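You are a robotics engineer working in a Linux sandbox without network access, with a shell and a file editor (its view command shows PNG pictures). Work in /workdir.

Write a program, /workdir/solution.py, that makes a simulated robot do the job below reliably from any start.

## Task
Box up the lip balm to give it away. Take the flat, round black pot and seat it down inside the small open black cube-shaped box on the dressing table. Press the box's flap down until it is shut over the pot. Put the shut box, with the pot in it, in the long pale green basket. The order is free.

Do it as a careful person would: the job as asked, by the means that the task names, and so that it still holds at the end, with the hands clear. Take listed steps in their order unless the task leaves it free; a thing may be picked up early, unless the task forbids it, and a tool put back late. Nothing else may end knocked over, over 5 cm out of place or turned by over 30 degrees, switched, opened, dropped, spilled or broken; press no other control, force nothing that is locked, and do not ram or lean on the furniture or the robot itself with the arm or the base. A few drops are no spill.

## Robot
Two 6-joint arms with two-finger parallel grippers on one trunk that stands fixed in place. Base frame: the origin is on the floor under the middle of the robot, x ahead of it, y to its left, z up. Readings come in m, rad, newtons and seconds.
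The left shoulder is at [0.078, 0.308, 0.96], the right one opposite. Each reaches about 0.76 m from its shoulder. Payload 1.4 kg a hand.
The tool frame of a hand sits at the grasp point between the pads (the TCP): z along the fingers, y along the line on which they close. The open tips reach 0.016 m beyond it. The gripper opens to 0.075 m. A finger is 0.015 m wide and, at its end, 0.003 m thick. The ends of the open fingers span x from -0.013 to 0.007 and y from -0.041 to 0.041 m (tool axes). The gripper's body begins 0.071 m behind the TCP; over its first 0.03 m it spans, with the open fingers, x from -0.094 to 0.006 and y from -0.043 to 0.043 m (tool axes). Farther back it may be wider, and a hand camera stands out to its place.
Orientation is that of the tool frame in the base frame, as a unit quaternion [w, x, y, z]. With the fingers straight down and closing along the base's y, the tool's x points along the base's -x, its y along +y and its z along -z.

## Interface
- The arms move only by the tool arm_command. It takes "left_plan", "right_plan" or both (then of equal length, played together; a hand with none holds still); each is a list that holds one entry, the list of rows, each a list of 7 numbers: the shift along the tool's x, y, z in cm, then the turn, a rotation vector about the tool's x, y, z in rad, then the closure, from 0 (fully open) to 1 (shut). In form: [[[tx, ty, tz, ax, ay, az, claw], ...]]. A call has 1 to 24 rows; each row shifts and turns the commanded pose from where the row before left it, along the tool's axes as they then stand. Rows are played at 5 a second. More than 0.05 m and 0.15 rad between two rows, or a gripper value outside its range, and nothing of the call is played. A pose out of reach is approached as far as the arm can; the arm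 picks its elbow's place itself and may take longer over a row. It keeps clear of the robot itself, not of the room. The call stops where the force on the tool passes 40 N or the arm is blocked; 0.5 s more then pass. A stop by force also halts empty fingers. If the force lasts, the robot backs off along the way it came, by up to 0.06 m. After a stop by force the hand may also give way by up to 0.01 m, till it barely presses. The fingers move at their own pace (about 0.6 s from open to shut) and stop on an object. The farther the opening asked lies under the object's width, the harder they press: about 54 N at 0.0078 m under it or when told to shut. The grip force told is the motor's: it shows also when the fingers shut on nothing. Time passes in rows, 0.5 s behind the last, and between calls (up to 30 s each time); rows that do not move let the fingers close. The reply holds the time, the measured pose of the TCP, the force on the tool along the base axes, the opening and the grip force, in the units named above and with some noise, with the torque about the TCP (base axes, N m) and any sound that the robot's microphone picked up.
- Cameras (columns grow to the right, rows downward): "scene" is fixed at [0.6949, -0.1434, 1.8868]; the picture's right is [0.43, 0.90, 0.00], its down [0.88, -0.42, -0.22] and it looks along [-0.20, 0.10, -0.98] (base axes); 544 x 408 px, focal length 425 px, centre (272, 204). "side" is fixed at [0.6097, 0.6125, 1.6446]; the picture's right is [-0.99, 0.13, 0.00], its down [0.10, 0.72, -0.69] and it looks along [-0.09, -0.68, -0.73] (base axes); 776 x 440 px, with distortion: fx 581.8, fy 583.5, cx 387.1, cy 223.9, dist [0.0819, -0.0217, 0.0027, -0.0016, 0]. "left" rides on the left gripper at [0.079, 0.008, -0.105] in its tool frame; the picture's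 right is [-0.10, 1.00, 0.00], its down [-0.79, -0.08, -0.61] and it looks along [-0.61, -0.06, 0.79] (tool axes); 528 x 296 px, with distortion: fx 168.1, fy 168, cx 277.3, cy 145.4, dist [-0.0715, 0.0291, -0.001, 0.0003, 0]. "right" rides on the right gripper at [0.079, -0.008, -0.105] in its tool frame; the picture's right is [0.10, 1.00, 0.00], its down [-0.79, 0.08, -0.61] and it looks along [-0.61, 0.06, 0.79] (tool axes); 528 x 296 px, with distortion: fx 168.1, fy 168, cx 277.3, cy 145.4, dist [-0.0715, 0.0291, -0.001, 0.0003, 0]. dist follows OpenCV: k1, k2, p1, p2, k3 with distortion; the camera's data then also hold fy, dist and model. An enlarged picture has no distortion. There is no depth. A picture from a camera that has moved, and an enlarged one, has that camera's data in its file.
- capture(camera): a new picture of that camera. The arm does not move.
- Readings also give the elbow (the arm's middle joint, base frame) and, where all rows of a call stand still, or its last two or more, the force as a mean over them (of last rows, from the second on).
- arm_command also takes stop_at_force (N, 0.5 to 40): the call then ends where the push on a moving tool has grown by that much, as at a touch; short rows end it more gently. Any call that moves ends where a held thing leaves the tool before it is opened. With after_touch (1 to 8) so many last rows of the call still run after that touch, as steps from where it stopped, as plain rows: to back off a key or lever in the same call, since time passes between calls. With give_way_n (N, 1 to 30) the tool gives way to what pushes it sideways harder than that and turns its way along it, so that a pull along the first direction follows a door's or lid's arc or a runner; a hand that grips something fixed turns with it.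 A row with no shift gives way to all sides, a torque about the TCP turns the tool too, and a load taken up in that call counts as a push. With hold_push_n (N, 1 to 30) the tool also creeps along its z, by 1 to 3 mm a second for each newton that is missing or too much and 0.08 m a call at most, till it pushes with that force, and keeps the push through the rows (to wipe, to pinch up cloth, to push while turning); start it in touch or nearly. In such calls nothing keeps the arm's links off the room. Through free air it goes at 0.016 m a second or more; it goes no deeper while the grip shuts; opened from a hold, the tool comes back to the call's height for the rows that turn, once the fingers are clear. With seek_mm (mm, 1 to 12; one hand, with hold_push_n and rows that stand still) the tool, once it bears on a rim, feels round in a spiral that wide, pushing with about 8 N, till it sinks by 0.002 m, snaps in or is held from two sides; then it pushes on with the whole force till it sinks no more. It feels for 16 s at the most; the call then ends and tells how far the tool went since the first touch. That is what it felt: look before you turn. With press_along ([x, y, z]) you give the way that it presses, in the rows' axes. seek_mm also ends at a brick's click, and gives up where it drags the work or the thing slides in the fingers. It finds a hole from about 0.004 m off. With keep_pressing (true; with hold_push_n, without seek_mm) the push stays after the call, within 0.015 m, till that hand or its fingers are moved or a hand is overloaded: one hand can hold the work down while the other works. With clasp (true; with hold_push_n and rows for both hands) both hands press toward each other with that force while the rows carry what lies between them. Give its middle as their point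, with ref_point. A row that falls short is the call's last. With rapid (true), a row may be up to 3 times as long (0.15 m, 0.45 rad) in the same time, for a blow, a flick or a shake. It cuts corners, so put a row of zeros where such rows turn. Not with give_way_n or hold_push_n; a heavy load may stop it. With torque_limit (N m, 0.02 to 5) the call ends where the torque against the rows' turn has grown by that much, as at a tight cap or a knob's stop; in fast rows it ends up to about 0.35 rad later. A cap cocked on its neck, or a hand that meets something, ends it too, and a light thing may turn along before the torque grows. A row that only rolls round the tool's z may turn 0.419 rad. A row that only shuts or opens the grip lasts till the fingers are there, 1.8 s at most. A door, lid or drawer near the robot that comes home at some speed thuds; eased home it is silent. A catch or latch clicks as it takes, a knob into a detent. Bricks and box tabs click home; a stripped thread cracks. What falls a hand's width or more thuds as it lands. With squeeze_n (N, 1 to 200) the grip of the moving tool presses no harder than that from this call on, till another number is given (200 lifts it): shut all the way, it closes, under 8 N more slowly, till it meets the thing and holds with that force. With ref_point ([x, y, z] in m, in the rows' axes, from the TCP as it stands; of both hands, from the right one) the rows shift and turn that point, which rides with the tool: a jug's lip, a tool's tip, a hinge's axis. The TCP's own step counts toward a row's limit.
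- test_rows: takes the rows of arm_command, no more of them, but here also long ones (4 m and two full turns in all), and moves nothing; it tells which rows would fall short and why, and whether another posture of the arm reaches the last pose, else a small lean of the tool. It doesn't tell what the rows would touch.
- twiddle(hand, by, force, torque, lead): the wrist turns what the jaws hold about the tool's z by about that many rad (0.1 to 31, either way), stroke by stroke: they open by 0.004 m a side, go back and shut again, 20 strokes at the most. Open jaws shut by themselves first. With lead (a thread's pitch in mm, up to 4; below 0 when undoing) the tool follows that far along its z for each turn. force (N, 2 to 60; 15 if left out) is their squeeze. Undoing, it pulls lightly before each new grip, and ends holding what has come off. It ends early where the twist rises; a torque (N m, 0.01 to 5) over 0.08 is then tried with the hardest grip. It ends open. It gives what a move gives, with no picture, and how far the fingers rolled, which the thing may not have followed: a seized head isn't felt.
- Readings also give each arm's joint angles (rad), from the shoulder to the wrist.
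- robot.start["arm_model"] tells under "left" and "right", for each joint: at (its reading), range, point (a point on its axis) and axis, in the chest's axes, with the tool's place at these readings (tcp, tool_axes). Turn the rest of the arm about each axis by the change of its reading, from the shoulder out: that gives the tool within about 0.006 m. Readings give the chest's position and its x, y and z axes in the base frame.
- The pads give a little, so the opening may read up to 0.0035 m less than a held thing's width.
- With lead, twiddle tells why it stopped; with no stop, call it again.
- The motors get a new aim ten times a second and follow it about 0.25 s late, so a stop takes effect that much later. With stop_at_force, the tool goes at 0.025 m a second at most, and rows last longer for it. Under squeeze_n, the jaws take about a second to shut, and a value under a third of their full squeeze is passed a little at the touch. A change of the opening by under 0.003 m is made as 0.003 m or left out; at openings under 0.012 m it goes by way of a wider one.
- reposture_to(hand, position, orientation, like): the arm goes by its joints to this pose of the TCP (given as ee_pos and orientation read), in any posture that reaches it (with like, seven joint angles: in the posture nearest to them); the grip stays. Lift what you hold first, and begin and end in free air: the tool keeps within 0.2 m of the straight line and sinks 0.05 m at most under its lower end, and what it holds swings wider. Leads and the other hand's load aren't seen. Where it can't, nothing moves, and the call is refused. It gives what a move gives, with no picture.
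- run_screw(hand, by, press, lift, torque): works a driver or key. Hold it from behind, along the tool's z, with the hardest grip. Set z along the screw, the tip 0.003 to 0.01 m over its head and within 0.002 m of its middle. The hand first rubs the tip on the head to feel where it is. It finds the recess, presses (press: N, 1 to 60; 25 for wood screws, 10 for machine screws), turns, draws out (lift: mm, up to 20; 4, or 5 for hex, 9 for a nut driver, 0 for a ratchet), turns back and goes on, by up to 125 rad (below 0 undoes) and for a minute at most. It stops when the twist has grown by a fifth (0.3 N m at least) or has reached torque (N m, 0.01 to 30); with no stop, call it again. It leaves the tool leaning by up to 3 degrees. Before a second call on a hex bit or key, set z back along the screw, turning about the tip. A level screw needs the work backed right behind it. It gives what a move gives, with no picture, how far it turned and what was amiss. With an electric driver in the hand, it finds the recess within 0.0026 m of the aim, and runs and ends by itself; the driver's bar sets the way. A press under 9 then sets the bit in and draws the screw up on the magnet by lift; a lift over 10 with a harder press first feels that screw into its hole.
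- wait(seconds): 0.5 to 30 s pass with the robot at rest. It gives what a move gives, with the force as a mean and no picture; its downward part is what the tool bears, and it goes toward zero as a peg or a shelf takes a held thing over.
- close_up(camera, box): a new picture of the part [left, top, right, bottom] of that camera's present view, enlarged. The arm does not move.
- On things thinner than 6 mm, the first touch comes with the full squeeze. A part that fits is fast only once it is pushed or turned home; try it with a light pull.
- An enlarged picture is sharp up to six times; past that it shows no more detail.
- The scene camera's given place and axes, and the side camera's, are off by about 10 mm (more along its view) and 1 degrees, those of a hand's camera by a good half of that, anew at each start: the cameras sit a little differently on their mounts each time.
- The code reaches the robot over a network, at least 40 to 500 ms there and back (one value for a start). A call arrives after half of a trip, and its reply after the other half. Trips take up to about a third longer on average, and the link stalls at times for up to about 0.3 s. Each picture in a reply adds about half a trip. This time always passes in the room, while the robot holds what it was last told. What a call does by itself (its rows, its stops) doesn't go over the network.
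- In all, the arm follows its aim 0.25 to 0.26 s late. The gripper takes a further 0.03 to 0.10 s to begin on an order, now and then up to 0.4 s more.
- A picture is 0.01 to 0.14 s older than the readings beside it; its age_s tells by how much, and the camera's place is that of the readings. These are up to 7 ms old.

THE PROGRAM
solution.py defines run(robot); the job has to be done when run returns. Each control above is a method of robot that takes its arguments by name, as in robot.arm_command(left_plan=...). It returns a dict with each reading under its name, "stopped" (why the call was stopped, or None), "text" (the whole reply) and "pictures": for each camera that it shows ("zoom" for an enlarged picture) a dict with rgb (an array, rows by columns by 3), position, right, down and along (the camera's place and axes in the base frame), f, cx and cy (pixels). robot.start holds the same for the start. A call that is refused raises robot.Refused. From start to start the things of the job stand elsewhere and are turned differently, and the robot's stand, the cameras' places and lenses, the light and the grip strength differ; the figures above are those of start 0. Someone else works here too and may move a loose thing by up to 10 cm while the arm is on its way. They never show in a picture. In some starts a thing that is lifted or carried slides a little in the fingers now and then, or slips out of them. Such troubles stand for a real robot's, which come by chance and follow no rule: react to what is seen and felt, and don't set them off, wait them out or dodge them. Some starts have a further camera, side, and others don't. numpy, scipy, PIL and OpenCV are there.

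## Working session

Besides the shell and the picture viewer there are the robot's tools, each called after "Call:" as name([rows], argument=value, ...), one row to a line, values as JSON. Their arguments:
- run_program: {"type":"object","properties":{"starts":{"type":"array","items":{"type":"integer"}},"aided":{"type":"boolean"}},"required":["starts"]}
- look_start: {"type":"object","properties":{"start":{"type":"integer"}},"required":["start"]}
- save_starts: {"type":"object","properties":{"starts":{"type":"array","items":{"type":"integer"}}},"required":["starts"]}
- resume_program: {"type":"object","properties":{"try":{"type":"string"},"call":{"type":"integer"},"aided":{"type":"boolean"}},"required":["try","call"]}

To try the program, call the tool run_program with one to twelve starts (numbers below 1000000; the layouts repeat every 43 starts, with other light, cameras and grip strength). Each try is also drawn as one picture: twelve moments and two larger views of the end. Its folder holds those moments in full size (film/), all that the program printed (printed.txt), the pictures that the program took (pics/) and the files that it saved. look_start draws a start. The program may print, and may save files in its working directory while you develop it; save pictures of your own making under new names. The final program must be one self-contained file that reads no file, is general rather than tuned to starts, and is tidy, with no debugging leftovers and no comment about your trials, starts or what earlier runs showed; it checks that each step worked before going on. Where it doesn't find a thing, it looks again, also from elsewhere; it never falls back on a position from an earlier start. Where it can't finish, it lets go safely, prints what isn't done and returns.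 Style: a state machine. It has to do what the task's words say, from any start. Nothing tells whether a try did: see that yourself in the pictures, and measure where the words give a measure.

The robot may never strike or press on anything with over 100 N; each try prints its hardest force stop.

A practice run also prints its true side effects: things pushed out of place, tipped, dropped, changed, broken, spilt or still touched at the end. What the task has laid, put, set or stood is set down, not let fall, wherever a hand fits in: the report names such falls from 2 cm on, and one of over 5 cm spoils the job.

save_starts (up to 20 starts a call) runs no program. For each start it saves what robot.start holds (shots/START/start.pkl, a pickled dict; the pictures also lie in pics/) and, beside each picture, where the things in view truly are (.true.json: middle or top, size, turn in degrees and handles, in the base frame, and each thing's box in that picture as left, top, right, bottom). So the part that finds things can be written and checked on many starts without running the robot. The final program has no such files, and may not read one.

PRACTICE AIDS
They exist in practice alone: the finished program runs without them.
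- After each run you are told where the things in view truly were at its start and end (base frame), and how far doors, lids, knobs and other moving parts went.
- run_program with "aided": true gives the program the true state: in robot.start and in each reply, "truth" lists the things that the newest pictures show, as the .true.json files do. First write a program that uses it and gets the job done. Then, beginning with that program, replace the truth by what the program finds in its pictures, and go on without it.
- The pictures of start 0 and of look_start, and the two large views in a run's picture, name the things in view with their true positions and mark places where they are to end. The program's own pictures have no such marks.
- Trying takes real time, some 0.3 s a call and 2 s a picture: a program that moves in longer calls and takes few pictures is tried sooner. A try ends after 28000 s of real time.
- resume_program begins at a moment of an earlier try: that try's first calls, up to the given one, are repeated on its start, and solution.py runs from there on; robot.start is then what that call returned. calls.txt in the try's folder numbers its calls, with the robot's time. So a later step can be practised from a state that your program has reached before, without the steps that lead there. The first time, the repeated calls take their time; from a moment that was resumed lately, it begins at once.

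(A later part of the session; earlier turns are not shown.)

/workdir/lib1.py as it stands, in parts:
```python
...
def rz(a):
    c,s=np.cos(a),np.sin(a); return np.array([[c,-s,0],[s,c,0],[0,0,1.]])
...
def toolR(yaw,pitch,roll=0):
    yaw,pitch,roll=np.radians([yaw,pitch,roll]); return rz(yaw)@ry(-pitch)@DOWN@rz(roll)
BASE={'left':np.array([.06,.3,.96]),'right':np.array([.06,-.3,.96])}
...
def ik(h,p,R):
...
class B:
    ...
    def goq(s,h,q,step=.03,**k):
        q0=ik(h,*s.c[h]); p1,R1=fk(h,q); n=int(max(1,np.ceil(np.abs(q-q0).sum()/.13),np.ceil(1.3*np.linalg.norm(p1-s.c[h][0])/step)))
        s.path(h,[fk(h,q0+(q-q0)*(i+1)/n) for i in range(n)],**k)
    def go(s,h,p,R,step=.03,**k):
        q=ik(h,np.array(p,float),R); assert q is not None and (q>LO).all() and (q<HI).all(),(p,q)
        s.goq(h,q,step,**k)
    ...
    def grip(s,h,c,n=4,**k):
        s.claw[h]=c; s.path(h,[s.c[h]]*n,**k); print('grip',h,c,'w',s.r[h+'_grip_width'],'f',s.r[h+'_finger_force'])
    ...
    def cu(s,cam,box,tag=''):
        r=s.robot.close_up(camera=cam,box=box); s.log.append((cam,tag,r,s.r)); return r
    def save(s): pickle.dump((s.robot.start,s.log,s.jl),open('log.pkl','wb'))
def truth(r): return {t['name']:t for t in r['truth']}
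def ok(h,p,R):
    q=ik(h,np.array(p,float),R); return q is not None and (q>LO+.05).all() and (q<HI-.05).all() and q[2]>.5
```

View /workdir/v/006_start4.png

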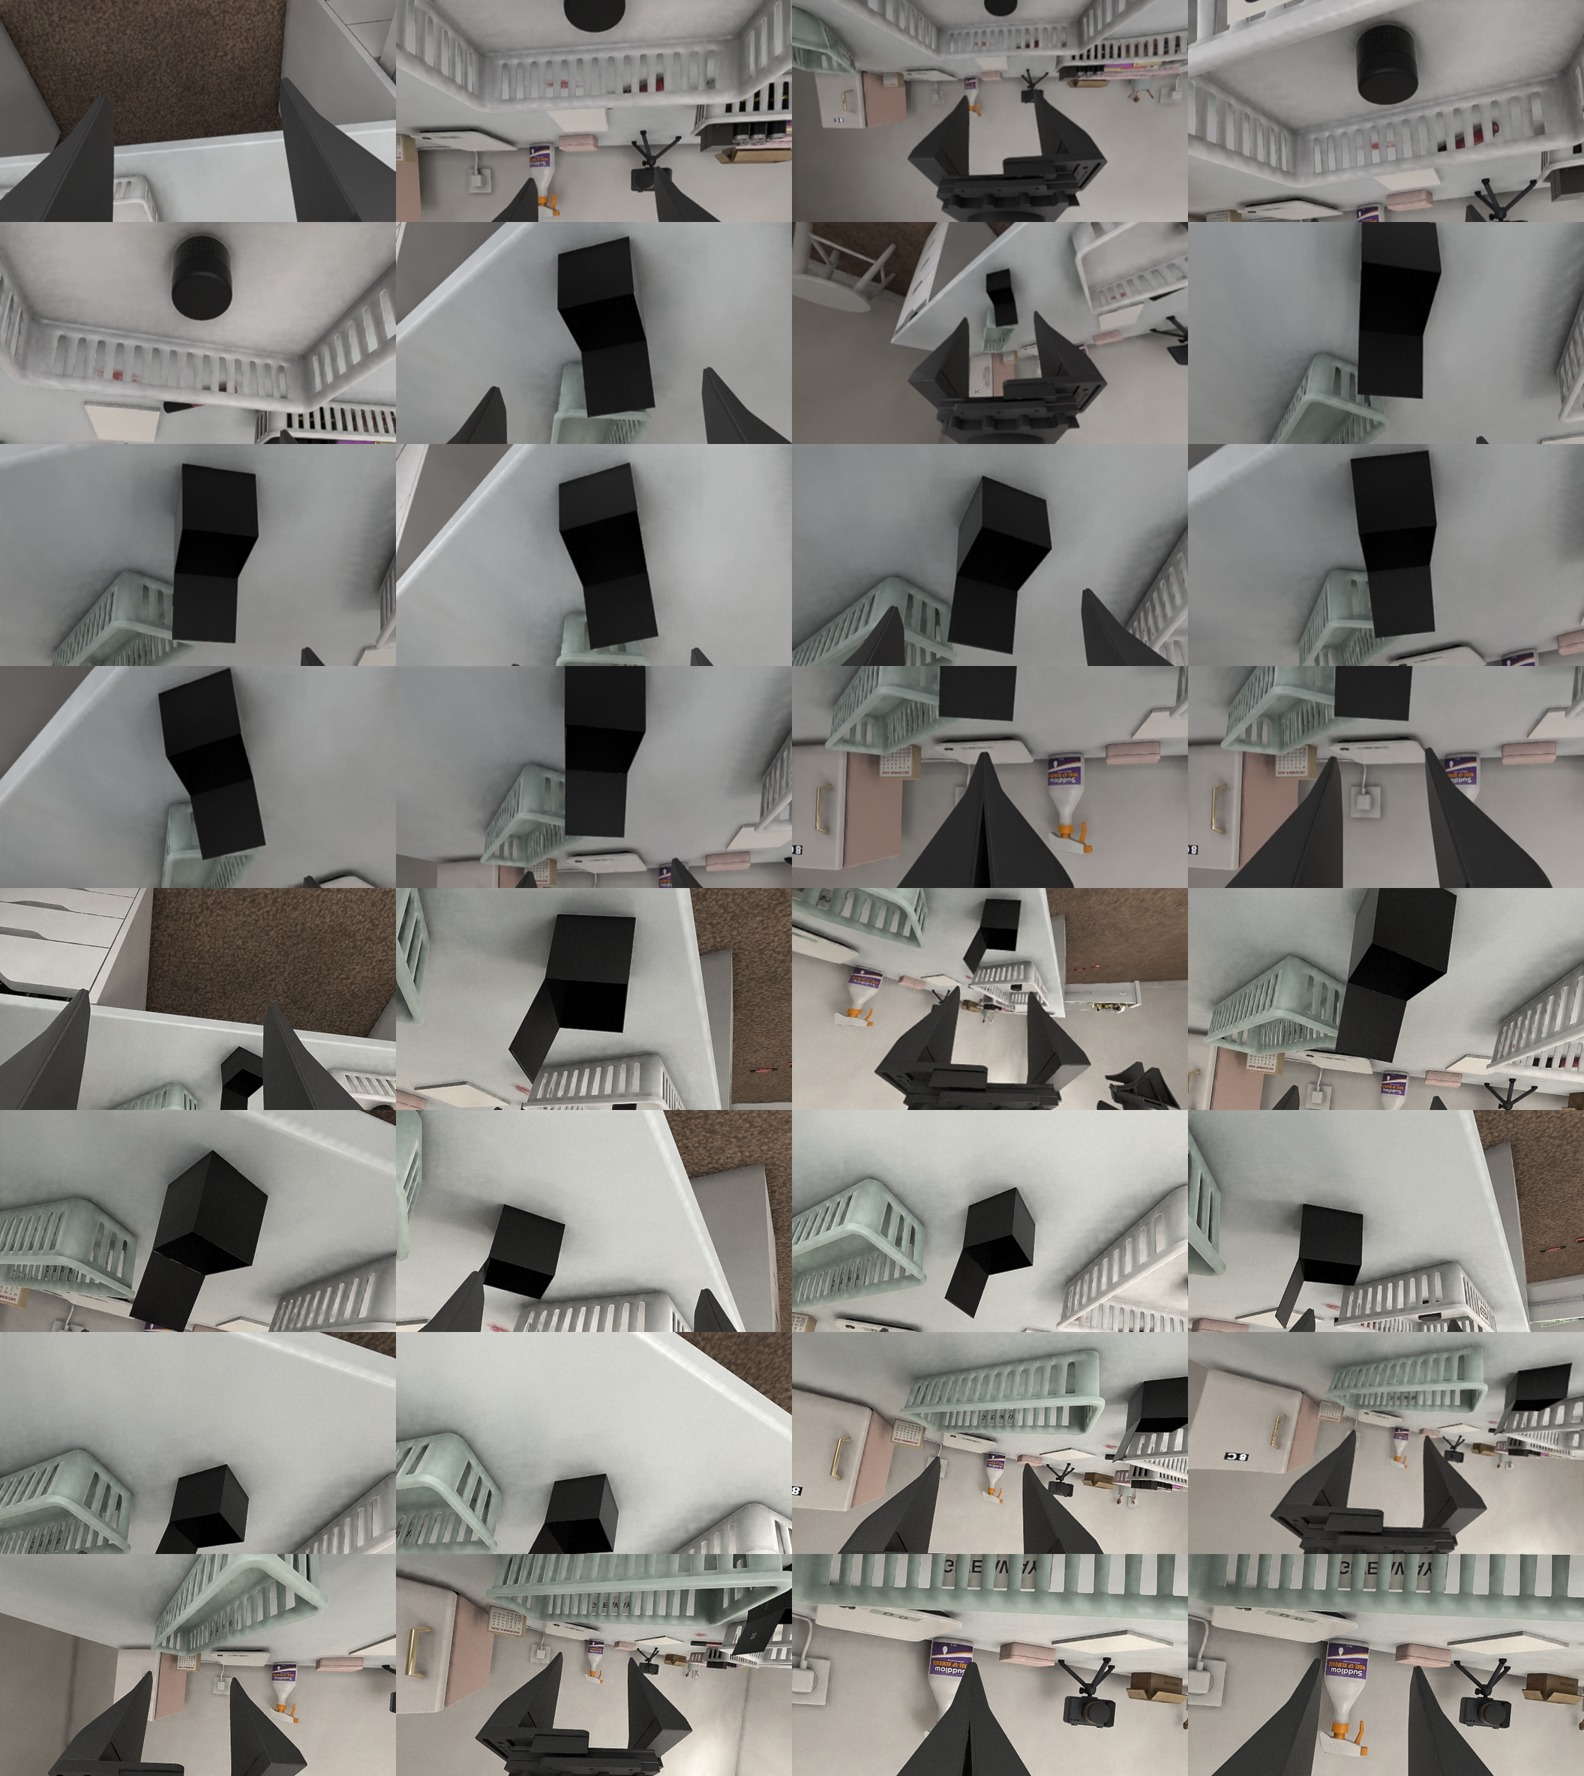

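```bash
cd /workdir; cat > fit0.py <<'E'
import numpy as np, cv2, pickle
from lib1 import *
from scipy.optimize import least_squares
class View:
    def __init__(s,p):
        s.pos=np.array(p['position']); s.R=Rot.from_matrix(np.array([p['right'],p['down'],p['along']]).T).as_matrix()
        s.f,s.c=p['f'],np.array([p['cx'],p['cy']])-.5; s.rgb=p['rgb']; s.g=cv2.GaussianBlur(p['rgb'].astype('f').mean(2),(0,0),.6)
    def proj(s,X):
        d=(X-s.pos)@s.R; return s.c+s.f*d[...,:2]/d[...,2:]
def boxparts(ang,a=.0216,b=.0216,H=.0405,L=.0435,Hp=.0415,ap=.0212,fw=.0216,t=.0004):
    body=np.array([[x,y,z] for x in(-a,a) for y in(-b,b) for z in(0,H)])
    d=np.array([-np.cos(ang),0,np.sin(ang)]); n=np.array([np.sin(ang),0,np.cos(ang)])
    flap=np.array([np.array([ap,y,Hp])+l*d+k*n for y in(-fw,fw) for l in(-.001,L) for k in(-t,t)])
    return [body,flap]
def potparts(r=.0185,H=.027,bev=.0015,r0=.0185,bb=.001):
    t=np.arange(48)*np.pi/24; c=np.c_[np.cos(t),np.sin(t),0*t]
    return [np.vstack([c*rr+[0,0,z] for rr,z in((r0-bb,0),(r0,bb),(r,H-.01),(r,H-bev),(r-bev*.3,H-bev*.3),(r-bev,H))])]
def samples(v,parts,R,t,sp=4):
    uv=[v.proj(P@R.T+t) for P in parts]; hs=[cv2.convexHull(u.astype('f'),returnPoints=False)[:,0] for u in uv]; out=[]
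    for k,(u,h) in enumerate(zip(uv,hs)):
        c=u[h].mean(0)
        for i,j in zip(h,np.roll(h,-1)):
            e=u[j]-u[i]; l=np.hypot(*e)
            if l<1.5: continue
            n=np.array([e[1],-e[0]])/l; n*=np.sign(n@(u[i]-c)); m=max(1,int(l/sp))
            for w in (np.arange(m)+.5)/m:
                x=v.proj((parts[k][i]*(1-w)+parts[k][j]*w)@R.T+t)
                if any(cv2.pointPolygonTest(uv[o][hs[o]].astype('f'),tuple(map(float,x+n*3)),True)>-2 for o in range(len(parts)) if o!=k): continue
                out.append((k,i,j,w,*x,*n))
    return np.array(out)
def search(v,x,n,rad):
    s=np.arange(-rad-5,rad+5.01,.5); tg=n[:,::-1]*[1,-1]; pr=0
    for o in(-1,0,1):
        P=x[:,None]+n[:,None]*s[:,None]+tg[:,None]*o
        pr=pr+cv2.remap(v.g,P[...,0].astype('f'),P[...,1].astype('f'),cv2.INTER_LINEAR,borderValue=float('nan'))/3
    i=np.arange(10,len(s)-10); lo=pr[:,i-5]; hi=pr[:,i+5]
    sc=np.nan_to_num((pr[:,i+2]-pr[:,i-2])/(lo+25),nan=-1)*np.exp(-.5*(s[i]/rad)**2)
    k=i[sc.argmax(1)]; r=np.arange(len(k)); lo=(pr[r,k-7]+pr[r,k-9])/2; hi=(pr[r,k+7]+pr[r,k+9])/2
    w=pr[r[:,None],k[:,None]+np.arange(-6,7)]; fr=((w-lo[:,None])/(hi-lo+1e-6)[:,None])
    d=s[k]+3-(fr.sum(1)-(fr[:,0]+fr[:,-1])/2)*.5
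    good=np.nan_to_num(hi)>1.7*np.nan_to_num(lo)+8
    good&=np.abs(np.nan_to_num(d-s[k],nan=9))<1
    return d,good
def observe(v,parts,R,t,rad):
    S=samples(v,parts,R,t); d,g=search(v,S[:,4:6],S[:,6:8],rad); S[:,4:6]+=S[:,6:8]*np.nan_to_num(d)[:,None]; return S[g],len(S)
def resid(v,parts,R,t,S):
    off=np.cumsum([0]+[len(p) for p in parts]); P=np.vstack(parts); k=S[:,0].astype(int); w=S[:,3:4]
    X=P[off[k]+S[:,1].astype(int)]*(1-w)+P[off[k]+S[:,2].astype(int)]*w
    return ((S[:,4:6]-v.proj(X@R.T+t))*S[:,6:8]).sum(1)
def coarse(v,parts,R,t):
    D=np.clip((.5-v.g/np.percentile(v.g,70))/.2,0,1); best=None
    for sc in(-.1,-.05,0,.05,.1):
        t2=t+(t-v.pos)*sc; uv=[v.proj(P@R.T+t2) for P in parts]; lo=np.vstack(uv).min(0).astype(int)-12; hi=np.vstack(uv).max(0).astype(int)+13
        m=np.zeros((hi-lo)[::-1],'u1')
        for u in uv: cv2.fillConvexPoly(m,cv2.convexHull(np.round(u-lo).astype('i4')),1)
        ring=cv2.dilate(m,np.ones((17,17),'u1'))-m; K=m/m.sum()-ring/ring.sum()
        Dp=cv2.copyMakeBorder(D,80,80,80,80,cv2.BORDER_CONSTANT,value=.4)
        r=cv2.matchTemplate(Dp,K.astype('f'),cv2.TM_CCORR); _,mx,_,loc=cv2.minMaxLoc(r)
        if best is None or mx>best[0]:
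            sh=np.array(loc)-80-lo; best=(mx,t2+v.R[:,:2]@sh*((t2-v.pos)@v.R[:,2])/v.f)
    return best
def fit(v,parts,R,t,rsig=(.1,.1,.2)):
    mx,t=coarse(v,parts,R,t); x=np.zeros(6)
    f=lambda x:(Rot.from_rotvec(x[3:]).as_matrix()@R,t+x[:3])
    for rad in(14,8,4,2.5,2.5):
        S,n=observe(v,parts,*f(x),rad)
        if len(S)<10: return None
        x=least_squares(lambda x:np.r_[resid(v,parts,*f(x),S),x[3:]/rsig,x[:3]/.05],x,loss='cauchy',f_scale=rad/6,x_scale=[.001]*3+[.02]*3).x
    r=resid(v,parts,*f(x),S)
    return dict(R=f(x)[0],t=f(x)[1],S=S,n=n,r=r,mx=mx)
def draw(v,parts,F):
    im=(255*(v.rgb/255)**.6).astype('u1').copy()
    for s,r in zip(F['S'],F['r']): cv2.circle(im,(int(s[4]+.5),int(s[5]+.5)),1,(0,255,0) if abs(r)<.5 else (255,0,0) if r>0 else (0,100,255),-1)
    return im
def boxtruth(T):
    b=T['lip balm box']; return rz(np.radians(b['yaw']+90)),np.array(b['centre'])-[0,0,.02]
def pottruth(T): return np.eye(3),np.array(T['lip balm pot']['centre'][:2]+[.752])
def mont(ims,fn,n=3):
    w=max(i.shape[1] for i in ims);h=max(i.shape[0] for i in ims); M=np.zeros((h*((len(ims)+n-1)//n),w*n,3),'u1')
    for i,im in enumerate(ims): M[h*(i//n):h*(i//n)+im.shape[0],w*(i%n):w*(i%n)+im.shape[1]]=im
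    cv2.imwrite(fn,M[...,::-1])
if __name__=='__main__':
    out=[];ims=[]
    for run in('006_start4','006_start13'):
        st,log,jl=pickle.load(open(f'runs/{run}/log.pkl','rb'))
        for k,(cam,tag,r,s) in enumerate(log):
            if tag not in('box','pot'): continue
            v=View(r['pictures']['zoom']); T=truth(r)
            parts=boxparts(np.radians(105)) if tag=='box' else potparts(); R,t=(boxtruth if tag=='box' else pottruth)(T)
            F=fit(v,parts,R,t)
            if F is None: print(run,k,cam,tag,'fail'); continue
            print(run,k,cam,tag,'sc %.2f'%F['mx'],len(F['S']),F['n'],'med %.2f'%np.median(np.abs(F['r'])),'dt',((F['t']-t)*1000).round(1),'dR',np.degrees(Rot.from_matrix(F['R']@R.T).as_rotvec()).round(1))
            out.append((run,k,cam,tag,v,F,R,t,s)); ims.append(draw(v,parts,F)[:296,:528])
    pickle.dump(out,open('fits.pkl','wb')); mont(ims[2:3]+ims[6:10]+ims[15:22],'v/a.png')
E
python3 fit0.py
```

```text
006_start4 0 scene box sc 0.77 76 134 med 0.07 dt [-10.8  -3.5 -29. ] dR [ 0.5 -0.5 -0.2]
006_start4 1 scene pot sc 0.87 34 58 med 0.14 dt [-10.1  -2.8 -20.2] dR [ 4.4 -2.2  0.3]
006_start4 2 side box sc 0.95 200 208 med 0.16 dt [ 12.2   0.4 -12.2] dR [0.4 0.2 0.6]
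006_start4 3 side pot sc 0.91 49 64 med 0.23 dt [ 14.5   0.1 -19.7] dR [-1.  -3.5  5.1]
006_start4 6 left pot sc 0.36 31 77 med 0.05 dt [ -1.9  -0.4 -15.4] dR [-0.6  2.7  0.6]
006_start4 8 left pot sc 0.89 77 78 med 0.33 dt [  1.4   1.1 -18.5] dR [ 0.3  3.6 -0.4]
006_start4 9 left pot sc 0.92 66 72 med 0.18 dt [ -1.3   1.4 -14.7] dR [-1.4  2.8 -2.2]
006_start4 10 left box sc 0.89 134 158 med 0.12 dt [-5.7 10.1 -8.7] dR [2.3 3.7 1.5]
006_start4 12 left box sc 0.86 130 162 med 0.13 dt [-3.9  7.1 -4.7] dR [1.8 2.1 2. ]
006_start4 13 left box sc 0.90 134 159 med 0.23 dt [-3.6  9.9 -8.7] dR [1.5 3.3 2.1]
006_start4 14 left box sc 0.93 159 159 med 0.12 dt [-4.  11.  -4.6] dR [2.1 3.2 1.9]
006_start4 15 left box sc 0.93 132 154 med 0.15 dt [-3.3  8.1 -3. ] dR [1.6 2.9 1.1]
006_start4 16 left box sc 0.93 162 164 med 0.18 dt [ -1.7   7.7 -11.7] dR [0.4 2.6 2. ]
006_start4 17 left box sc 0.91 146 162 med 0.11 dt [ -3.5  11.9 -11.6] dR [1.5 4.2 1.7]
006_start4 18 left box sc 0.85 131 167 med 0.11 dt [-2.9  4.1 -9.1] dR [0.9 3.7 2.1]
006_start4 22 right box sc 0.89 163 166 med 0.14 dt [ 0.2 -1.  12.9] dR [ 1.6  0.3 -3. ]
006_start4 24 right box sc 0.63 115 174 med 0.09 dt [-5.6  7.1 14. ] dR [ 3.4 -0.7 -2.5]
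006_start4 25 right box sc 0.81 151 163 med 0.16 dt [-5.5  5.6 14.4] dR [ 3.1 -0.8 -2.5]
006_start4 26 right box sc 0.65 96 133 med 0.20 dt [ 9.7  1.9 13.2] dR [ 8.9 -5.8 -0.6]
006_start4 27 right box sc 0.85 115 115 med 0.13 dt [-1.5  3.6 14.7] dR [ 2.4 -0.4 -2.6]
006_start4 28 right box sc 0.81 117 120 med 0.15 dt [ 2.  -4.5 14.3] dR [ 2.8 -1.7 -3.1]
006_start4 29 right box sc 0.69 85 121 med 0.20 dt [-2.7  1.6 17.1] dR [ 1.9 -1.6 -3.5]
006_start4 30 right box sc 0.62 68 117 med 0.09 dt [ 1.7 -0.8 14.1] dR [ 2.   0.3 -2.1]
006_start13 0 scene box sc 0.92 136 140 med 0.07 dt [ 11.7 -12.6 -26.4] dR [-3.4 -0.5  0. ]
006_start13 1 scene pot sc 0.90 43 50 med 0.11 dt [13.8 -3.5  4.1] dR [ 4.7 -3.5 -0.5]
006_start13 2 side box sc 0.81 164 203 med 0.20 dt [ -5.2   8.1 -12.2] dR [ 1.6  0.5 -0.6]
006_start13 3 side pot sc 0.92 52 77 med 0.22 dt [ -0.1  -8.4 -28.3] dR [ 3.  -0.3 -0.7]
006_start13 6 left pot sc 0.69 52 75 med 0.15 dt [-0.4  2.7  2.5] dR [-1.1  0.2 -1.8]
006_start13 8 left pot sc 0.93 72 73 med 0.30 dt [ 9.4 -0.2 -2.8] dR [-0.7 -0.5  0.4]
006_start13 9 left pot sc 0.94 64 69 med 0.19 dt [ 5.9  0.4 -5.2] dR [-1.8 -0.3 -0.2]
006_start13 10 left box sc 0.89 127 151 med 0.14 dt [ 0.8 -4.1  1.2] dR [-1.6 -0.6  0.7]
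006_start13 12 left box sc 0.82 149 158 med 0.15 dt [ 0.3 -2.7 -0.9] dR [-1.2  0.9  0.1]
006_start13 13 left box sc 0.94 155 155 med 0.12 dt [ 1.3 -3.6 -0.7] dR [-1.2  1.  -0. ]
006_start13 14 left box sc 0.89 123 150 med 0.21 dt [ 2.4 -1.5 -0.3] dR [-1.2  0.2  0.6]
006_start13 15 left box sc 0.90 149 153 med 0.11 dt [-1.  -2.2 -1.3] dR [-1.4  1.6  0. ]
006_start13 16 left box sc 0.85 90 119 med 0.19 dt [ 5.6 -8.  -0.5] dR [-3.7 -3.  -3.3]
006_start13 17 left box sc 0.74 65 116 med 0.09 dt [ 3.2 -3.5  1.5] dR [-2.1 -0.8 -0.9]
006_start13 18 left box sc 0.86 116 120 med 0.12 dt [ 1.9 -3.   1.1] dR [-1.3 -0.8 -0. ]
006_start13 22 right box sc 0.73 132 180 med 0.15 dt [ 9.  15.5  6.4] dR [ 0.8 -1.2  3.3]
006_start13 24 right box sc 0.89 119 122 med 0.13 dt [ 9.1 12.1  5.9] dR [ 1.  -1.8  3.4]
006_start13 25 right box sc 0.87 102 125 med 0.16 dt [ 8.4 13.7  6.6] dR [ 0.9 -1.5  1.7]
006_start13 26 right box sc 0.65 111 167 med 0.20 dt [ 5.9 18.1  5.4] dR [ 1.7 -1.   3.6]
006_start13 27 right box sc 0.90 116 131 med 0.17 dt [ 9.9 14.3  4.4] dR [ 1.8 -1.5  4. ]
006_start13 28 right box sc 0.78 136 179 med 0.21 dt [ 9.2 14.1  8. ] dR [ 0.8 -1.3  2.9]
006_start13 29 right box sc 0.89 105 129 med 0.10 dt [ 8.3 15.8  2.1] dR [ 2.  -1.3  3.8]
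006_start13 30 right box sc 0.83 98 135 med 0.14 dt [10.  14.4  2.6] dR [ 2.  -1.   3.6]
```

View /workdir/v/a.png

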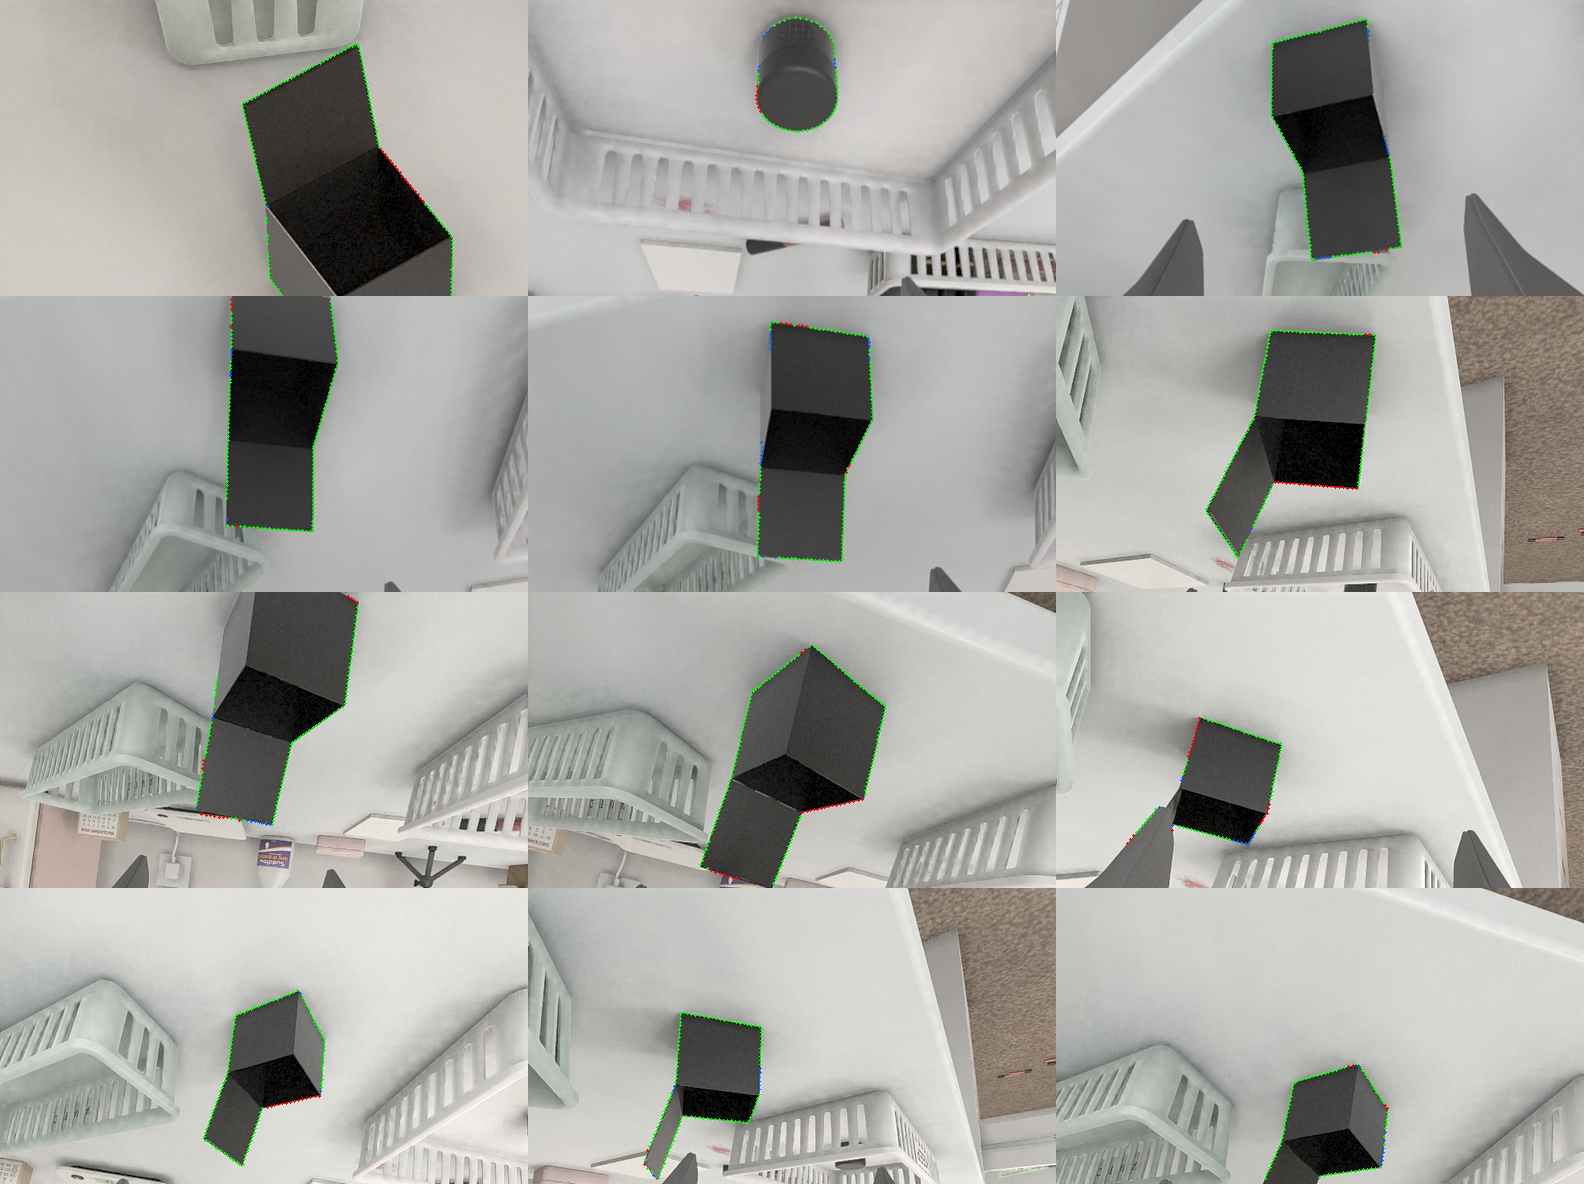

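```bash
cd /workdir; cat > cal0.py <<'E'
from fit0 import *
import fit0
out=pickle.load(open('fits.pkl','rb'))
def cal(tag,names,x0,mk):
    V=[o for o in out if o[3]==tag and len(o[5]['S'])>.7*o[5]['n'] and abs(np.degrees(Rot.from_matrix(o[5]['R']@o[6].T).magnitude()))<7]
    g=np.array(x0+[0.]); P=[(o[5]['R'],o[5]['t']) for o in V]
    for it in range(3):
        S=[observe(o[4],mk(g[:-1]),R,t,2.5)[0] for o,(R,t) in zip(V,P)]
        def f(x):
            parts=mk(x[:len(g)-1]); y=x[len(g):].reshape(-1,6)
            return np.concatenate([np.r_[resid(o[4],parts,Rot.from_rotvec(d[3:]).as_matrix()@R,t+d[:3],s)-x[len(g)-1],d[3:]/.1] for o,(R,t),d,s in zip(V,P,y,S)]+[(x[:len(g)-1]-x0)/.002])
        r=least_squares(f,np.r_[g,np.zeros(6*len(V))],loss='cauchy',f_scale=.3,x_scale=np.r_[[.001]*(len(g)-1),1,([.001]*3+[.02]*3)*len(V)],max_nfev=15)
        g=r.x[:len(g)]; P=[(Rot.from_rotvec(d[3:]).as_matrix()@R,t+d[:3]) for (R,t),d in zip(P,r.x[len(g):].reshape(-1,6))]
        print(dict(zip(names+['bias'],g.round(5))),np.median(np.abs(r.fun)))
    for o,(R,t) in zip(V,P):
        if o[2] in('scene','side'): print(o[:3],'scale',np.linalg.norm(t-o[4].pos)/np.linalg.norm(o[7]-o[4].pos))
cal('box',['b','H','L','Hp','ap','fw','t','dang'],[.0216,.0405,.0435,.0415,.0212,.0216,.0004,0],lambda g:boxparts(np.radians(105)+g[7]*10,.0216,*g[:7]))
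cal('pot',['H','bev','r0','bb'],[.027,.0015,.0185,.001],lambda g:potparts(.0185,*g))
E
python3 cal0.py
python3 - <<'E'
import pickle
from lib1 import *
import sys
for run in('006_start4','006_start13'):
    st,log,jl=pickle.load(open(f'runs/{run}/log.pkl','rb'))
    for h in BASE:
        L=[j for j in jl if j[0]==h]; qc=np.array([j[1] for j in L]); q=np.array([j[2] for j in L])
        dq=np.diff(q,axis=0); lag=(qc-q)[1:]*1000
        print(run,h)
        for j in range(6):
            up=dq[:,j]>.003; dn=dq[:,j]<-.003; st_=~up&~dn
            print('  j',j+1,'up %.1f+-%.1f dn %.1f+-%.1f'%(lag[up,j].mean(),lag[up,j].std(),lag[dn,j].mean(),lag[dn,j].std()),'still range',lag[st_,j].min().round(1),lag[st_,j].max().round(1))
        if h=='left':
          for a,b in list(zip(dq*1000,lag))[12:30]: print('    ',a.round(0),b.round(0))
E
```

```text
{'b': np.float64(0.02159), 'H': np.float64(0.04152), 'L': np.float64(0.04363), 'Hp': np.float64(0.04156), 'ap': np.float64(0.02105), 'fw': np.float64(0.02154), 't': np.float64(0.00039), 'dang': np.float64(0.00025), 'bias': np.float64(-0.35391)} 0.08198554465957364
{'b': np.float64(0.02159), 'H': np.float64(0.04155), 'L': np.float64(0.04361), 'Hp': np.float64(0.04163), 'ap': np.float64(0.02107), 'fw': np.float64(0.02154), 't': np.float64(0.00037), 'dang': np.float64(0.0003), 'bias': np.float64(-0.29479)} 0.07756347881470843
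{'b': np.float64(0.02159), 'H': np.float64(0.04154), 'L': np.float64(0.04355), 'Hp': np.float64(0.04166), 'ap': np.float64(0.02107), 'fw': np.float64(0.02154), 't': np.float64(0.00038), 'dang': np.float64(0.00027), 'bias': np.float64(-0.3392)} 0.07925821259697813
('006_start4', 2, 'side') scale 1.0078960983075183
('006_start13', 0, 'scene') scale 1.0232709683978973
('006_start13', 2, 'side') scale 1.0046076564176127
{'H': np.float64(0.0261), 'bev': np.float64(0.00088), 'r0': np.float64(0.01777), 'bb': np.float64(0.00023), 'bias': np.float64(0.92471)} 0.10496647845077606
{'H': np.float64(0.02618), 'bev': np.float64(0.00104), 'r0': np.float64(0.01771), 'bb': np.float64(0.00013), 'bias': np.float64(-0.08435)} 0.11577494901414259
{'H': np.float64(0.02653), 'bev': np.float64(0.00103), 'r0': np.float64(0.01774), 'bb': np.float64(0.00024), 'bias': np.float64(0.54519)} 0.12013032925861822
('006_start4', 3, 'side') scale 1.0343082513174209
('006_start13', 1, 'scene') scale 1.0094569416747599
006_start4 left
  j 1 up 4.3+-1.9 dn -1.8+-1.8 still range -3.1 5.3
  j 2 up 9.9+-7.7 dn -13.1+-7.1 still range -17.1 17.9
  j 3 up 3.9+-6.6 dn -9.6+-13.1 still range -17.0 2.8
  j 4 up 9.2+-6.8 dn -6.8+-4.9 still range -4.1 3.5
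  j 5 up 7.1+-2.6 dn -2.8+-2.5 still range 3.4 7.2
  j 6 up 8.8+-2.3 dn -2.8+-2.7 still range -1.6 8.8
     [-2.  2. -2.  0. -5. -7.] [-3. -2.  2. -4. -8. -2.]
     [ 17.  -2.  10. -68.   4.  61.] [ 6.  8.  6. -5.  8.  5.]
     [ -5.   2. -33.  32.  43.   0.] [  2.  -5. -17.  16.   9.  -2.]
     [ 16.  -4.   0.  14. -59.  -4.] [ 4.  3. -4. 11. -3.  3.]
     [-26.   4.  -3. -18.   3. -10.] [ -3.   7.  -6. -10.   5.  -1.]
     [  0.  -2.  -2. -19.   9. -56.] [  2. -12. -13.  -2.   6.  -4.]
     [14. -4. 26. 30.  2. 65.] [ 6. -9.  4.  7.  5.  7.]
     [  1.   2.  -2.  -2. -16.   8.] [  5.  11. -17.  -2.  -2.  12.]
     [ -5.   0. -19. -25.  51. -14.] [ -5. -17. -14.  -6.   3.  -4.]
     [ -7.   0.   5.  25. -23. -10.] [ -3. -11.   2.  10.  -4.  -5.]
     [ 21.   0.   4.  -9. -10. -47.] [ 5.  6. -6. -3. -3. -5.]
     [-17.  -2.   0. -16.  12.  71.] [ -4. -14.  -9.  -0.   6.  10.]
     [ 14.   0.  24.  14.  35. -19.] [ 5. 12. -6. 14.  5.  1.]
     [ -6.  -5.  -8. -19. -68. -19.] [  0. -19. -14.  -5.  -6.   1.]
     [ 6. -5.  5. 14. -4. 40.] [ 5. -3. -2. 12. -0.  7.]
     [ -7.   2.  10. -30.  47. -70.] [-3. -5. -8.  2. 11. -1.]
     [-2.  0.  0. 14. 27. 37.] [-1. -8. -8. 14.  9.  6.]
     [  3.   0. -19.   6.  -2. -32.] [  8.   6. -21.   9.   7.  -4.]
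006_start4 right
  j 1 up 3.6+-2.6 dn -4.1+-2.4 still range -6.1 4.1
  j 2 up 12.4+-8.2 dn -14.2+-8.0 still range -15.9 17.3
  j 3 up 5.3+-8.8 dn -6.8+-8.3 still range -6.4 3.6
  j 4 up 4.4+-5.5 dn -5.8+-7.5 still range -1.8 3.0
  j 5 up 4.6+-2.5 dn -6.2+-2.9 still range -5.6 6.6
  j 6 up 4.9+-1.8 dn -8.2+-2.9 still range -6.7 2.3
006_start13 left
  j 1 up 2.9+-1.4 dn -4.2+-1.6 still range -5.9 0.7
  j 2 up 15.9+-2.4 dn -11.2+-4.8 still range -11.3 14.4
  j 3 up 2.7+-5.0 dn -14.3+-4.2 still range -16.3 5.2
  j 4 up 9.3+-4.4 dn -2.6+-6.5 still range 8.2 8.2
  j 5 up 4.8+-2.5 dn -3.4+-2.4 still range -2.4 3.8
  j 6 up 6.2+-2.0 dn -4.2+-2.4 still range 2.6 6.0
     [ -5.   0.   0.  -4. -11. -10.] [-3.  5. -6.  5. -6. -2.]
     [ 19.   0.   3. -57.   7.  57.] [ 3. 13.  5. -7.  7.  9.]
     [ -3.   0. -38.  40.  48.   0.] [ -3.   2. -13.   5.   3.   3.]
     [ 12.   0.   2.   9. -60.   0.] [ 4.  6. -2.  6. -8.  3.]
     [-21.   0.   0. -41.   4.  -7.] [-8. 14. -7.  8. -1. -4.]
     [  0.  -2.   0.  -5.   5. -56.] [ -3.  -6. -16.   1.   4.  -7.]
     [12.  0. 24. 28.  3. 68.] [ 3. -6.  3. 12.  2.  2.]
     [  2.   3.  -9.  -3. -19.   7.] [  1.  12. -11.   4.  -2.   7.]
     [-10.  -3. -12. -28.  47. -20.] [ -5. -13. -15.   4.   8.  -2.]
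     [ -6.   0.   5.  33. -21. -11.] [-3. -7.  1. 11. -2. -2.]
     [ 20.   2.   0.  -5.  -7. -45.] [ 5.  9. -3. -5. -4. -5.]
     [-14.  -2.   0. -21.  13.  73.] [ -6. -11.  -6.   2.   4.   8.]
     [ 14.   2.  21.  21.  35. -12.] [ 2. 12. -0. 10.  3. -8.]
     [ -6.  -6.  -5. -27. -70. -21.] [ -3. -18. -11.  -2.  -5.  -6.]
     [ 6.  2.  2. 21. -4. 35.] [ 3. -9.  3.  9.  0.  5.]
     [ -7.  -2.  12. -33.  53. -72.] [-6. -7. -4.  1.  6. -0.]
     [ 0.  0.  0. 16. 26. 40.] [ -6. -10.  -4.  12.   4.   3.]
     [  5.   2. -26.  12.   0. -36.] [  1.   3. -10.   1.   0.  -3.]
006_start13 right
  j 1 up 2.7+-2.9 dn -3.2+-2.2 still range -3.4 1.6
  j 2 up 8.6+-8.3 dn -10.4+-5.6 still range -13.0 12.0
  j 3 up 7.9+-3.2 dn -4.7+-7.0 still range -11.4 5.0
  j 4 up 2.9+-5.0 dn -8.8+-5.4 still range -4.3 0.5
  j 5 up 3.4+-5.0 dn -4.9+-3.0 still range -4.5 5.2
  j 6 up 5.3+-2.8 dn -5.5+-2.3 still range -5.7 -0.6
```

```bash
cd /workdir; cat lib1.py > solution.py; cat >> solution.py <<'E'
def run(robot):
    b=B(robot); T=truth(robot.start)
    for h in('left','right'):
        home=ik(h,*b.c[h])
        X=np.array([.53,0.0,.93]); az=np.degrees(np.arctan2(*(X-BASE[h])[1::-1]))
        b.go(h,X+[-.04,0,.02],toolR(az,40)); b.go(h,X-[0,0,.04],toolR(az,22))
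        for c in(0,.5,1):
            b.grip(h,c); b.cu(h,[150,90,400,230],'fing')
        b.grip(h,0)
        b.go(h,X+[-.04,0,.02],toolR(az,40)); b.goq(h,home)
    b.save()
E
```

```text
(no output)
```

Call:
run_program(starts=[0,1,8,9,18,28], aided=true)

```text
start 0: the program crashed; ended at 6 s after 1 calls; force stops 0; side effects: none; picture: runs/007_start0/film.png
truly, at the start (base frame, m): lip balm pot middle [0.63, 0.15, 0.764], turned -90.0 degrees; lip balm box middle [0.71, -0.12, 0.77], turned -72.0 degrees; lip balm box flap middle [0.735, -0.112, 0.813], turned to 105.0 degrees (shut 0.0, open 170.0); give away basket top [0.629, -0.395, 0.752], turned 66.0 degrees; slim liquid lipstick wand cap middle [0.26, 0.744, 0.652], turned -9.0 degrees; slim liquid lipstick wand cap middle [0.242, 0.746, 0.651], turned 17.0 degrees
truly, at the end (base frame, m): lip balm pot middle [0.63, 0.15, 0.764], turned -90.0 degrees; lip balm box middle [0.71, -0.12, 0.77], turned -72.0 degrees; lip balm box flap middle [0.735, -0.112, 0.813], turned to 105.0 degrees (shut 0.0, open 170.0); give away basket top [0.629, -0.395, 0.752], turned 66.0 degrees; balm pot lid middle [0.63, 0.15, 0.774], turned -90.0 degrees; keep basket middle [0.63, 0.15, 0.778], turned -90.0 degrees; round liquid lipstick middle [0.796, 0.198, 0.758], turned -139.0 degrees; round liquid lipstick wand cap middle [0.81, 0.182, 0.758], turned -139.0 degrees; lipstick carton flap middle [0.809, 0.298, 0.832], turned to -0.0 degrees (shut 0.0, open 170.0)
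truly, parts that move: lip balm box flap turns from 0 (shut) to 170 (open) degrees: 105 at the start, 105 to 105 on the way, 105 at the end; lipstick carton flap turns from 0 (shut) to 170 (open) degrees: -0 at the start, -0 to -0 on the way, -0 at the end
Traceback (most recent call last):
  File "solution.py", line 97, in run
    b.go(h,X+[-.04,0,.02],toolR(az,40)); b.go(h,X-[0,0,.04],toolR(az,22))
                                         ~~~~^^^^^^^^^^^^^^^^^^^^^^^^^^^^
  File "solution.py", line 63, in go
    q=ik(h,np.array(p,float),R); assert q is not None and (q>LO).all() and (q<HI).all(),(p,q)
                                        ^^^^^^^^^^^^^^^^^^^^^^^^^^^^^^^^^^^^^^^^^^^^^^^
AssertionError: (array([0.53, 0.  , 0.89]), None)

start 1: the program crashed; ended at 5 s after 1 calls; force stops 0; side effects: none; picture: runs/007_start1/film.png
truly, at the start (base frame, m): lip balm pot middle [0.68, 0.15, 0.764], turned -90.0 degrees; lip balm box middle [0.698, -0.189, 0.77], turned -15.0 degrees; lip balm box flap middle [0.705, -0.164, 0.813], turned to 105.0 degrees (shut 0.0, open 170.0); give away basket top [0.671, -0.408, 0.752], turned 7.0 degrees
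truly, at the end (base frame, m): lip balm pot middle [0.68, 0.15, 0.764], turned -90.0 degrees; lip balm box middle [0.698, -0.189, 0.77], turned -15.0 degrees; lip balm box flap middle [0.705, -0.164, 0.813], turned to 105.0 degrees (shut 0.0, open 170.0); give away basket top [0.671, -0.408, 0.752], turned 7.0 degrees; balm pot lid middle [0.68, 0.15, 0.774], turned -90.0 degrees; keep basket middle [0.68, 0.15, 0.778], turned -90.0 degrees
truly, parts that move: lip balm box flap turns from 0 (shut) to 170 (open) degrees: 105 at the start, 105 to 105 on the way, 105 at the end
Traceback (most recent call last):
  File "solution.py", line 97, in run
    b.go(h,X+[-.04,0,.02],toolR(az,40)); b.go(h,X-[0,0,.04],toolR(az,22))
                                         ~~~~^^^^^^^^^^^^^^^^^^^^^^^^^^^^
  File "solution.py", line 63, in go
    q=ik(h,np.array(p,float),R); assert q is not None and (q>LO).all() and (q<HI).all(),(p,q)
                                        ^^^^^^^^^^^^^^^^^^^^^^^^^^^^^^^^^^^^^^^^^^^^^^^
AssertionError: (array([0.53, 0.  , 0.89]), None)

start 8: the program crashed; ended at 7 s after 2 calls; force stops 0; side effects: none; picture: runs/007_start8/film.png
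truly, at the start (base frame, m): lip balm pot middle [0.63, 0.25, 0.764], turned -90.0 degrees; lip balm box middle [0.648, -0.042, 0.77], turned 31.0 degrees; lip balm box flap middle [0.634, -0.02, 0.813], turned to 105.0 degrees (shut 0.0, open 170.0); give away basket top [0.589, -0.322, 0.752], turned 85.0 degrees; give away basket middle [0.589, -0.322, 0.778], turned 85.0 degrees
truly, at the end (base frame, m): lip balm pot middle [0.63, 0.25, 0.764], turned -90.0 degrees; lip balm box middle [0.648, -0.042, 0.77], turned 31.0 degrees; lip balm box flap middle [0.634, -0.02, 0.813], turned to 105.0 degrees (shut 0.0, open 170.0); give away basket top [0.589, -0.322, 0.752], turned 85.0 degrees; balm pot lid middle [0.63, 0.25, 0.774], turned -90.0 degrees; keep basket middle [0.63, 0.25, 0.778], turned -90.0 degrees; give away basket middle [0.589, -0.322, 0.778], turned 85.0 degrees
truly, parts that move: lip balm box flap turns from 0 (shut) to 170 (open) degrees: 105 at the start, 105 to 105 on the way, 105 at the end
Traceback (most recent call last):
  File "solution.py", line 97, in run
    b.go(h,X+[-.04,0,.02],toolR(az,40)); b.go(h,X-[0,0,.04],toolR(az,22))
                                         ~~~~^^^^^^^^^^^^^^^^^^^^^^^^^^^^
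  File "solution.py", line 63, in go
    q=ik(h,np.array(p,float),R); assert q is not None and (q>LO).all() and (q<HI).all(),(p,q)
                                        ^^^^^^^^^^^^^^^^^^^^^^^^^^^^^^^^^^^^^^^^^^^^^^^
AssertionError: (array([0.53, 0.  , 0.89]), None)

start 9: the program crashed; ended at 7 s after 2 calls; force stops 0; side effects: none; picture: runs/007_start9/film.png
truly, at the start (base frame, m): lip balm pot middle [0.63, 0.2, 0.764], turned -90.0 degrees; lip balm box middle [0.666, -0.059, 0.77], turned -98.0 degrees; lip balm box flap middle [0.692, -0.063, 0.813], turned to 105.0 degrees (shut 0.0, open 170.0); give away basket top [0.665, -0.327, 0.752], turned 148.0 degrees
truly, at the end (base frame, m): lip balm pot middle [0.63, 0.2, 0.764], turned -90.0 degrees; lip balm box middle [0.666, -0.059, 0.77], turned -98.0 degrees; lip balm box flap middle [0.692, -0.063, 0.813], turned to 105.0 degrees (shut 0.0, open 170.0); give away basket top [0.665, -0.327, 0.752], turned 148.0 degrees; balm pot lid middle [0.63, 0.2, 0.774], turned -90.0 degrees; keep basket middle [0.63, 0.2, 0.778], turned -90.0 degrees; give away basket middle [0.665, -0.327, 0.778], turned 148.0 degrees; round liquid lipstick middle [0.796, 0.248, 0.758], turned -139.0 degrees; round liquid lipstick wand cap middle [0.81, 0.232, 0.758], turned -139.0 degrees
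truly, parts that move: lip balm box flap turns from 0 (shut) to 170 (open) degrees: 105 at the start, 105 to 105 on the way, 105 at the end
Traceback (most recent call last):
  File "solution.py", line 97, in run
    b.go(h,X+[-.04,0,.02],toolR(az,40)); b.go(h,X-[0,0,.04],toolR(az,22))
                                         ~~~~^^^^^^^^^^^^^^^^^^^^^^^^^^^^
  File "solution.py", line 63, in go
    q=ik(h,np.array(p,float),R); assert q is not None and (q>LO).all() and (q<HI).all(),(p,q)
                                        ^^^^^^^^^^^^^^^^^^^^^^^^^^^^^^^^^^^^^^^^^^^^^^^
AssertionError: (array([0.53, 0.  , 0.89]), None)

start 18: the program crashed; ended at 7 s after 2 calls; force stops 0; side effects: none; picture: runs/007_start18/film.png
truly, at the start (base frame, m): lip balm pot middle [0.68, 0.2, 0.764], turned -90.0 degrees; lip balm box middle [0.763, -0.089, 0.77], turned -72.0 degrees; lip balm box flap middle [0.788, -0.081, 0.813], turned to 105.0 degrees (shut 0.0, open 170.0); give away basket top [0.738, -0.276, 0.752], turned -151.0 degrees
truly, at the end (base frame, m): lip balm pot middle [0.68, 0.2, 0.764], turned -90.0 degrees; lip balm box middle [0.763, -0.089, 0.77], turned -72.0 degrees; lip balm box flap middle [0.788, -0.081, 0.813], turned to 105.0 degrees (shut 0.0, open 170.0); give away basket top [0.738, -0.276, 0.752], turned -151.0 degrees; balm pot lid middle [0.68, 0.2, 0.774], turned -90.0 degrees; keep basket middle [0.68, 0.2, 0.778], turned -90.0 degrees; give away basket middle [0.738, -0.276, 0.778], turned -151.0 degrees
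truly, parts that move: lip balm box flap turns from 0 (shut) to 170 (open) degrees: 105 at the start, 105 to 105 on the way, 105 at the end
Traceback (most recent call last):
  File "solution.py", line 97, in run
    b.go(h,X+[-.04,0,.02],toolR(az,40)); b.go(h,X-[0,0,.04],toolR(az,22))
                                         ~~~~^^^^^^^^^^^^^^^^^^^^^^^^^^^^
  File "solution.py", line 63, in go
    q=ik(h,np.array(p,float),R); assert q is not None and (q>LO).all() and (q<HI).all(),(p,q)
                                        ^^^^^^^^^^^^^^^^^^^^^^^^^^^^^^^^^^^^^^^^^^^^^^^
AssertionError: (array([0.53, 0.  , 0.89]), None)

start 28: the program crashed; ended at 7 s after 2 calls; force stops 0; side effects: none; picture: runs/007_start28/film.png
truly, at the start (base frame, m): lip balm pot middle [0.58, 0.25, 0.764], turned -90.0 degrees; lip balm box middle [0.69, -0.042, 0.77], turned -24.0 degrees; lip balm box flap middle [0.701, -0.018, 0.813], turned to 105.0 degrees (shut 0.0, open 170.0); give away basket top [0.59, -0.206, 0.752], turned -1.0 degrees; balm pot lid middle [0.58, 0.25, 0.774], turned -90.0 degrees; keep basket middle [0.58, 0.25, 0.778], turned -90.0 degrees; give away basket middle [0.59, -0.206, 0.778], turned -1.0 degrees
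truly, at the end (base frame, m): lip balm pot middle [0.58, 0.25, 0.764], turned -90.0 degrees; lip balm box middle [0.69, -0.042, 0.77], turned -24.0 degrees; lip balm box flap middle [0.701, -0.018, 0.813], turned to 105.0 degrees (shut 0.0, open 170.0); give away basket top [0.59, -0.206, 0.752], turned -1.0 degrees; give away basket middle [0.59, -0.206, 0.778], turned -1.0 degrees; balm pot lid middle [0.58, 0.25, 0.774], turned -90.0 degrees; keep basket middle [0.58, 0.25, 0.778], turned -90.0 degrees; round liquid lipstick wand cap middle [0.76, 0.282, 0.758], turned -139.0 degrees; round liquid lipstick middle [0.746, 0.298, 0.758], turned -139.0 degrees
truly, parts that move: lip balm box flap turns from 0 (shut) to 170 (open) degrees: 105 at the start, 105 to 105 on the way, 105 at the end; lipstick carton flap turns from 0 (shut) to 170 (open) degrees: -0 at the start, -0 to -0 on the way, -0 at the end
Traceback (most recent call last):
  File "solution.py", line 97, in run
    b.go(h,X+[-.04,0,.02],toolR(az,40)); b.go(h,X-[0,0,.04],toolR(az,22))
                                         ~~~~^^^^^^^^^^^^^^^^^^^^^^^^^^^^
  File "solution.py", line 63, in go
    q=ik(h,np.array(p,float),R); assert q is not None and (q>LO).all() and (q<HI).all(),(p,q)
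                                        ^^^^^^^^^^^^^^^^^^^^^^^^^^^^^^^^^^^^^^^^^^^^^^^
AssertionError: (array([0.53, 0.  , 0.89]), None)
```

```bash
cd /workdir; sed -i 's/toolR(az,22)/toolR(az,33)/; s/toolR(az,40)/toolR(az,45)/g' solution.py; python3 -c "
from lib1 import *
print(ok('left',[.53,0,.89],toolR(-32,33)),ok('left',[.49,0,.95],toolR(-32,45)))"
```

```text
True True
```

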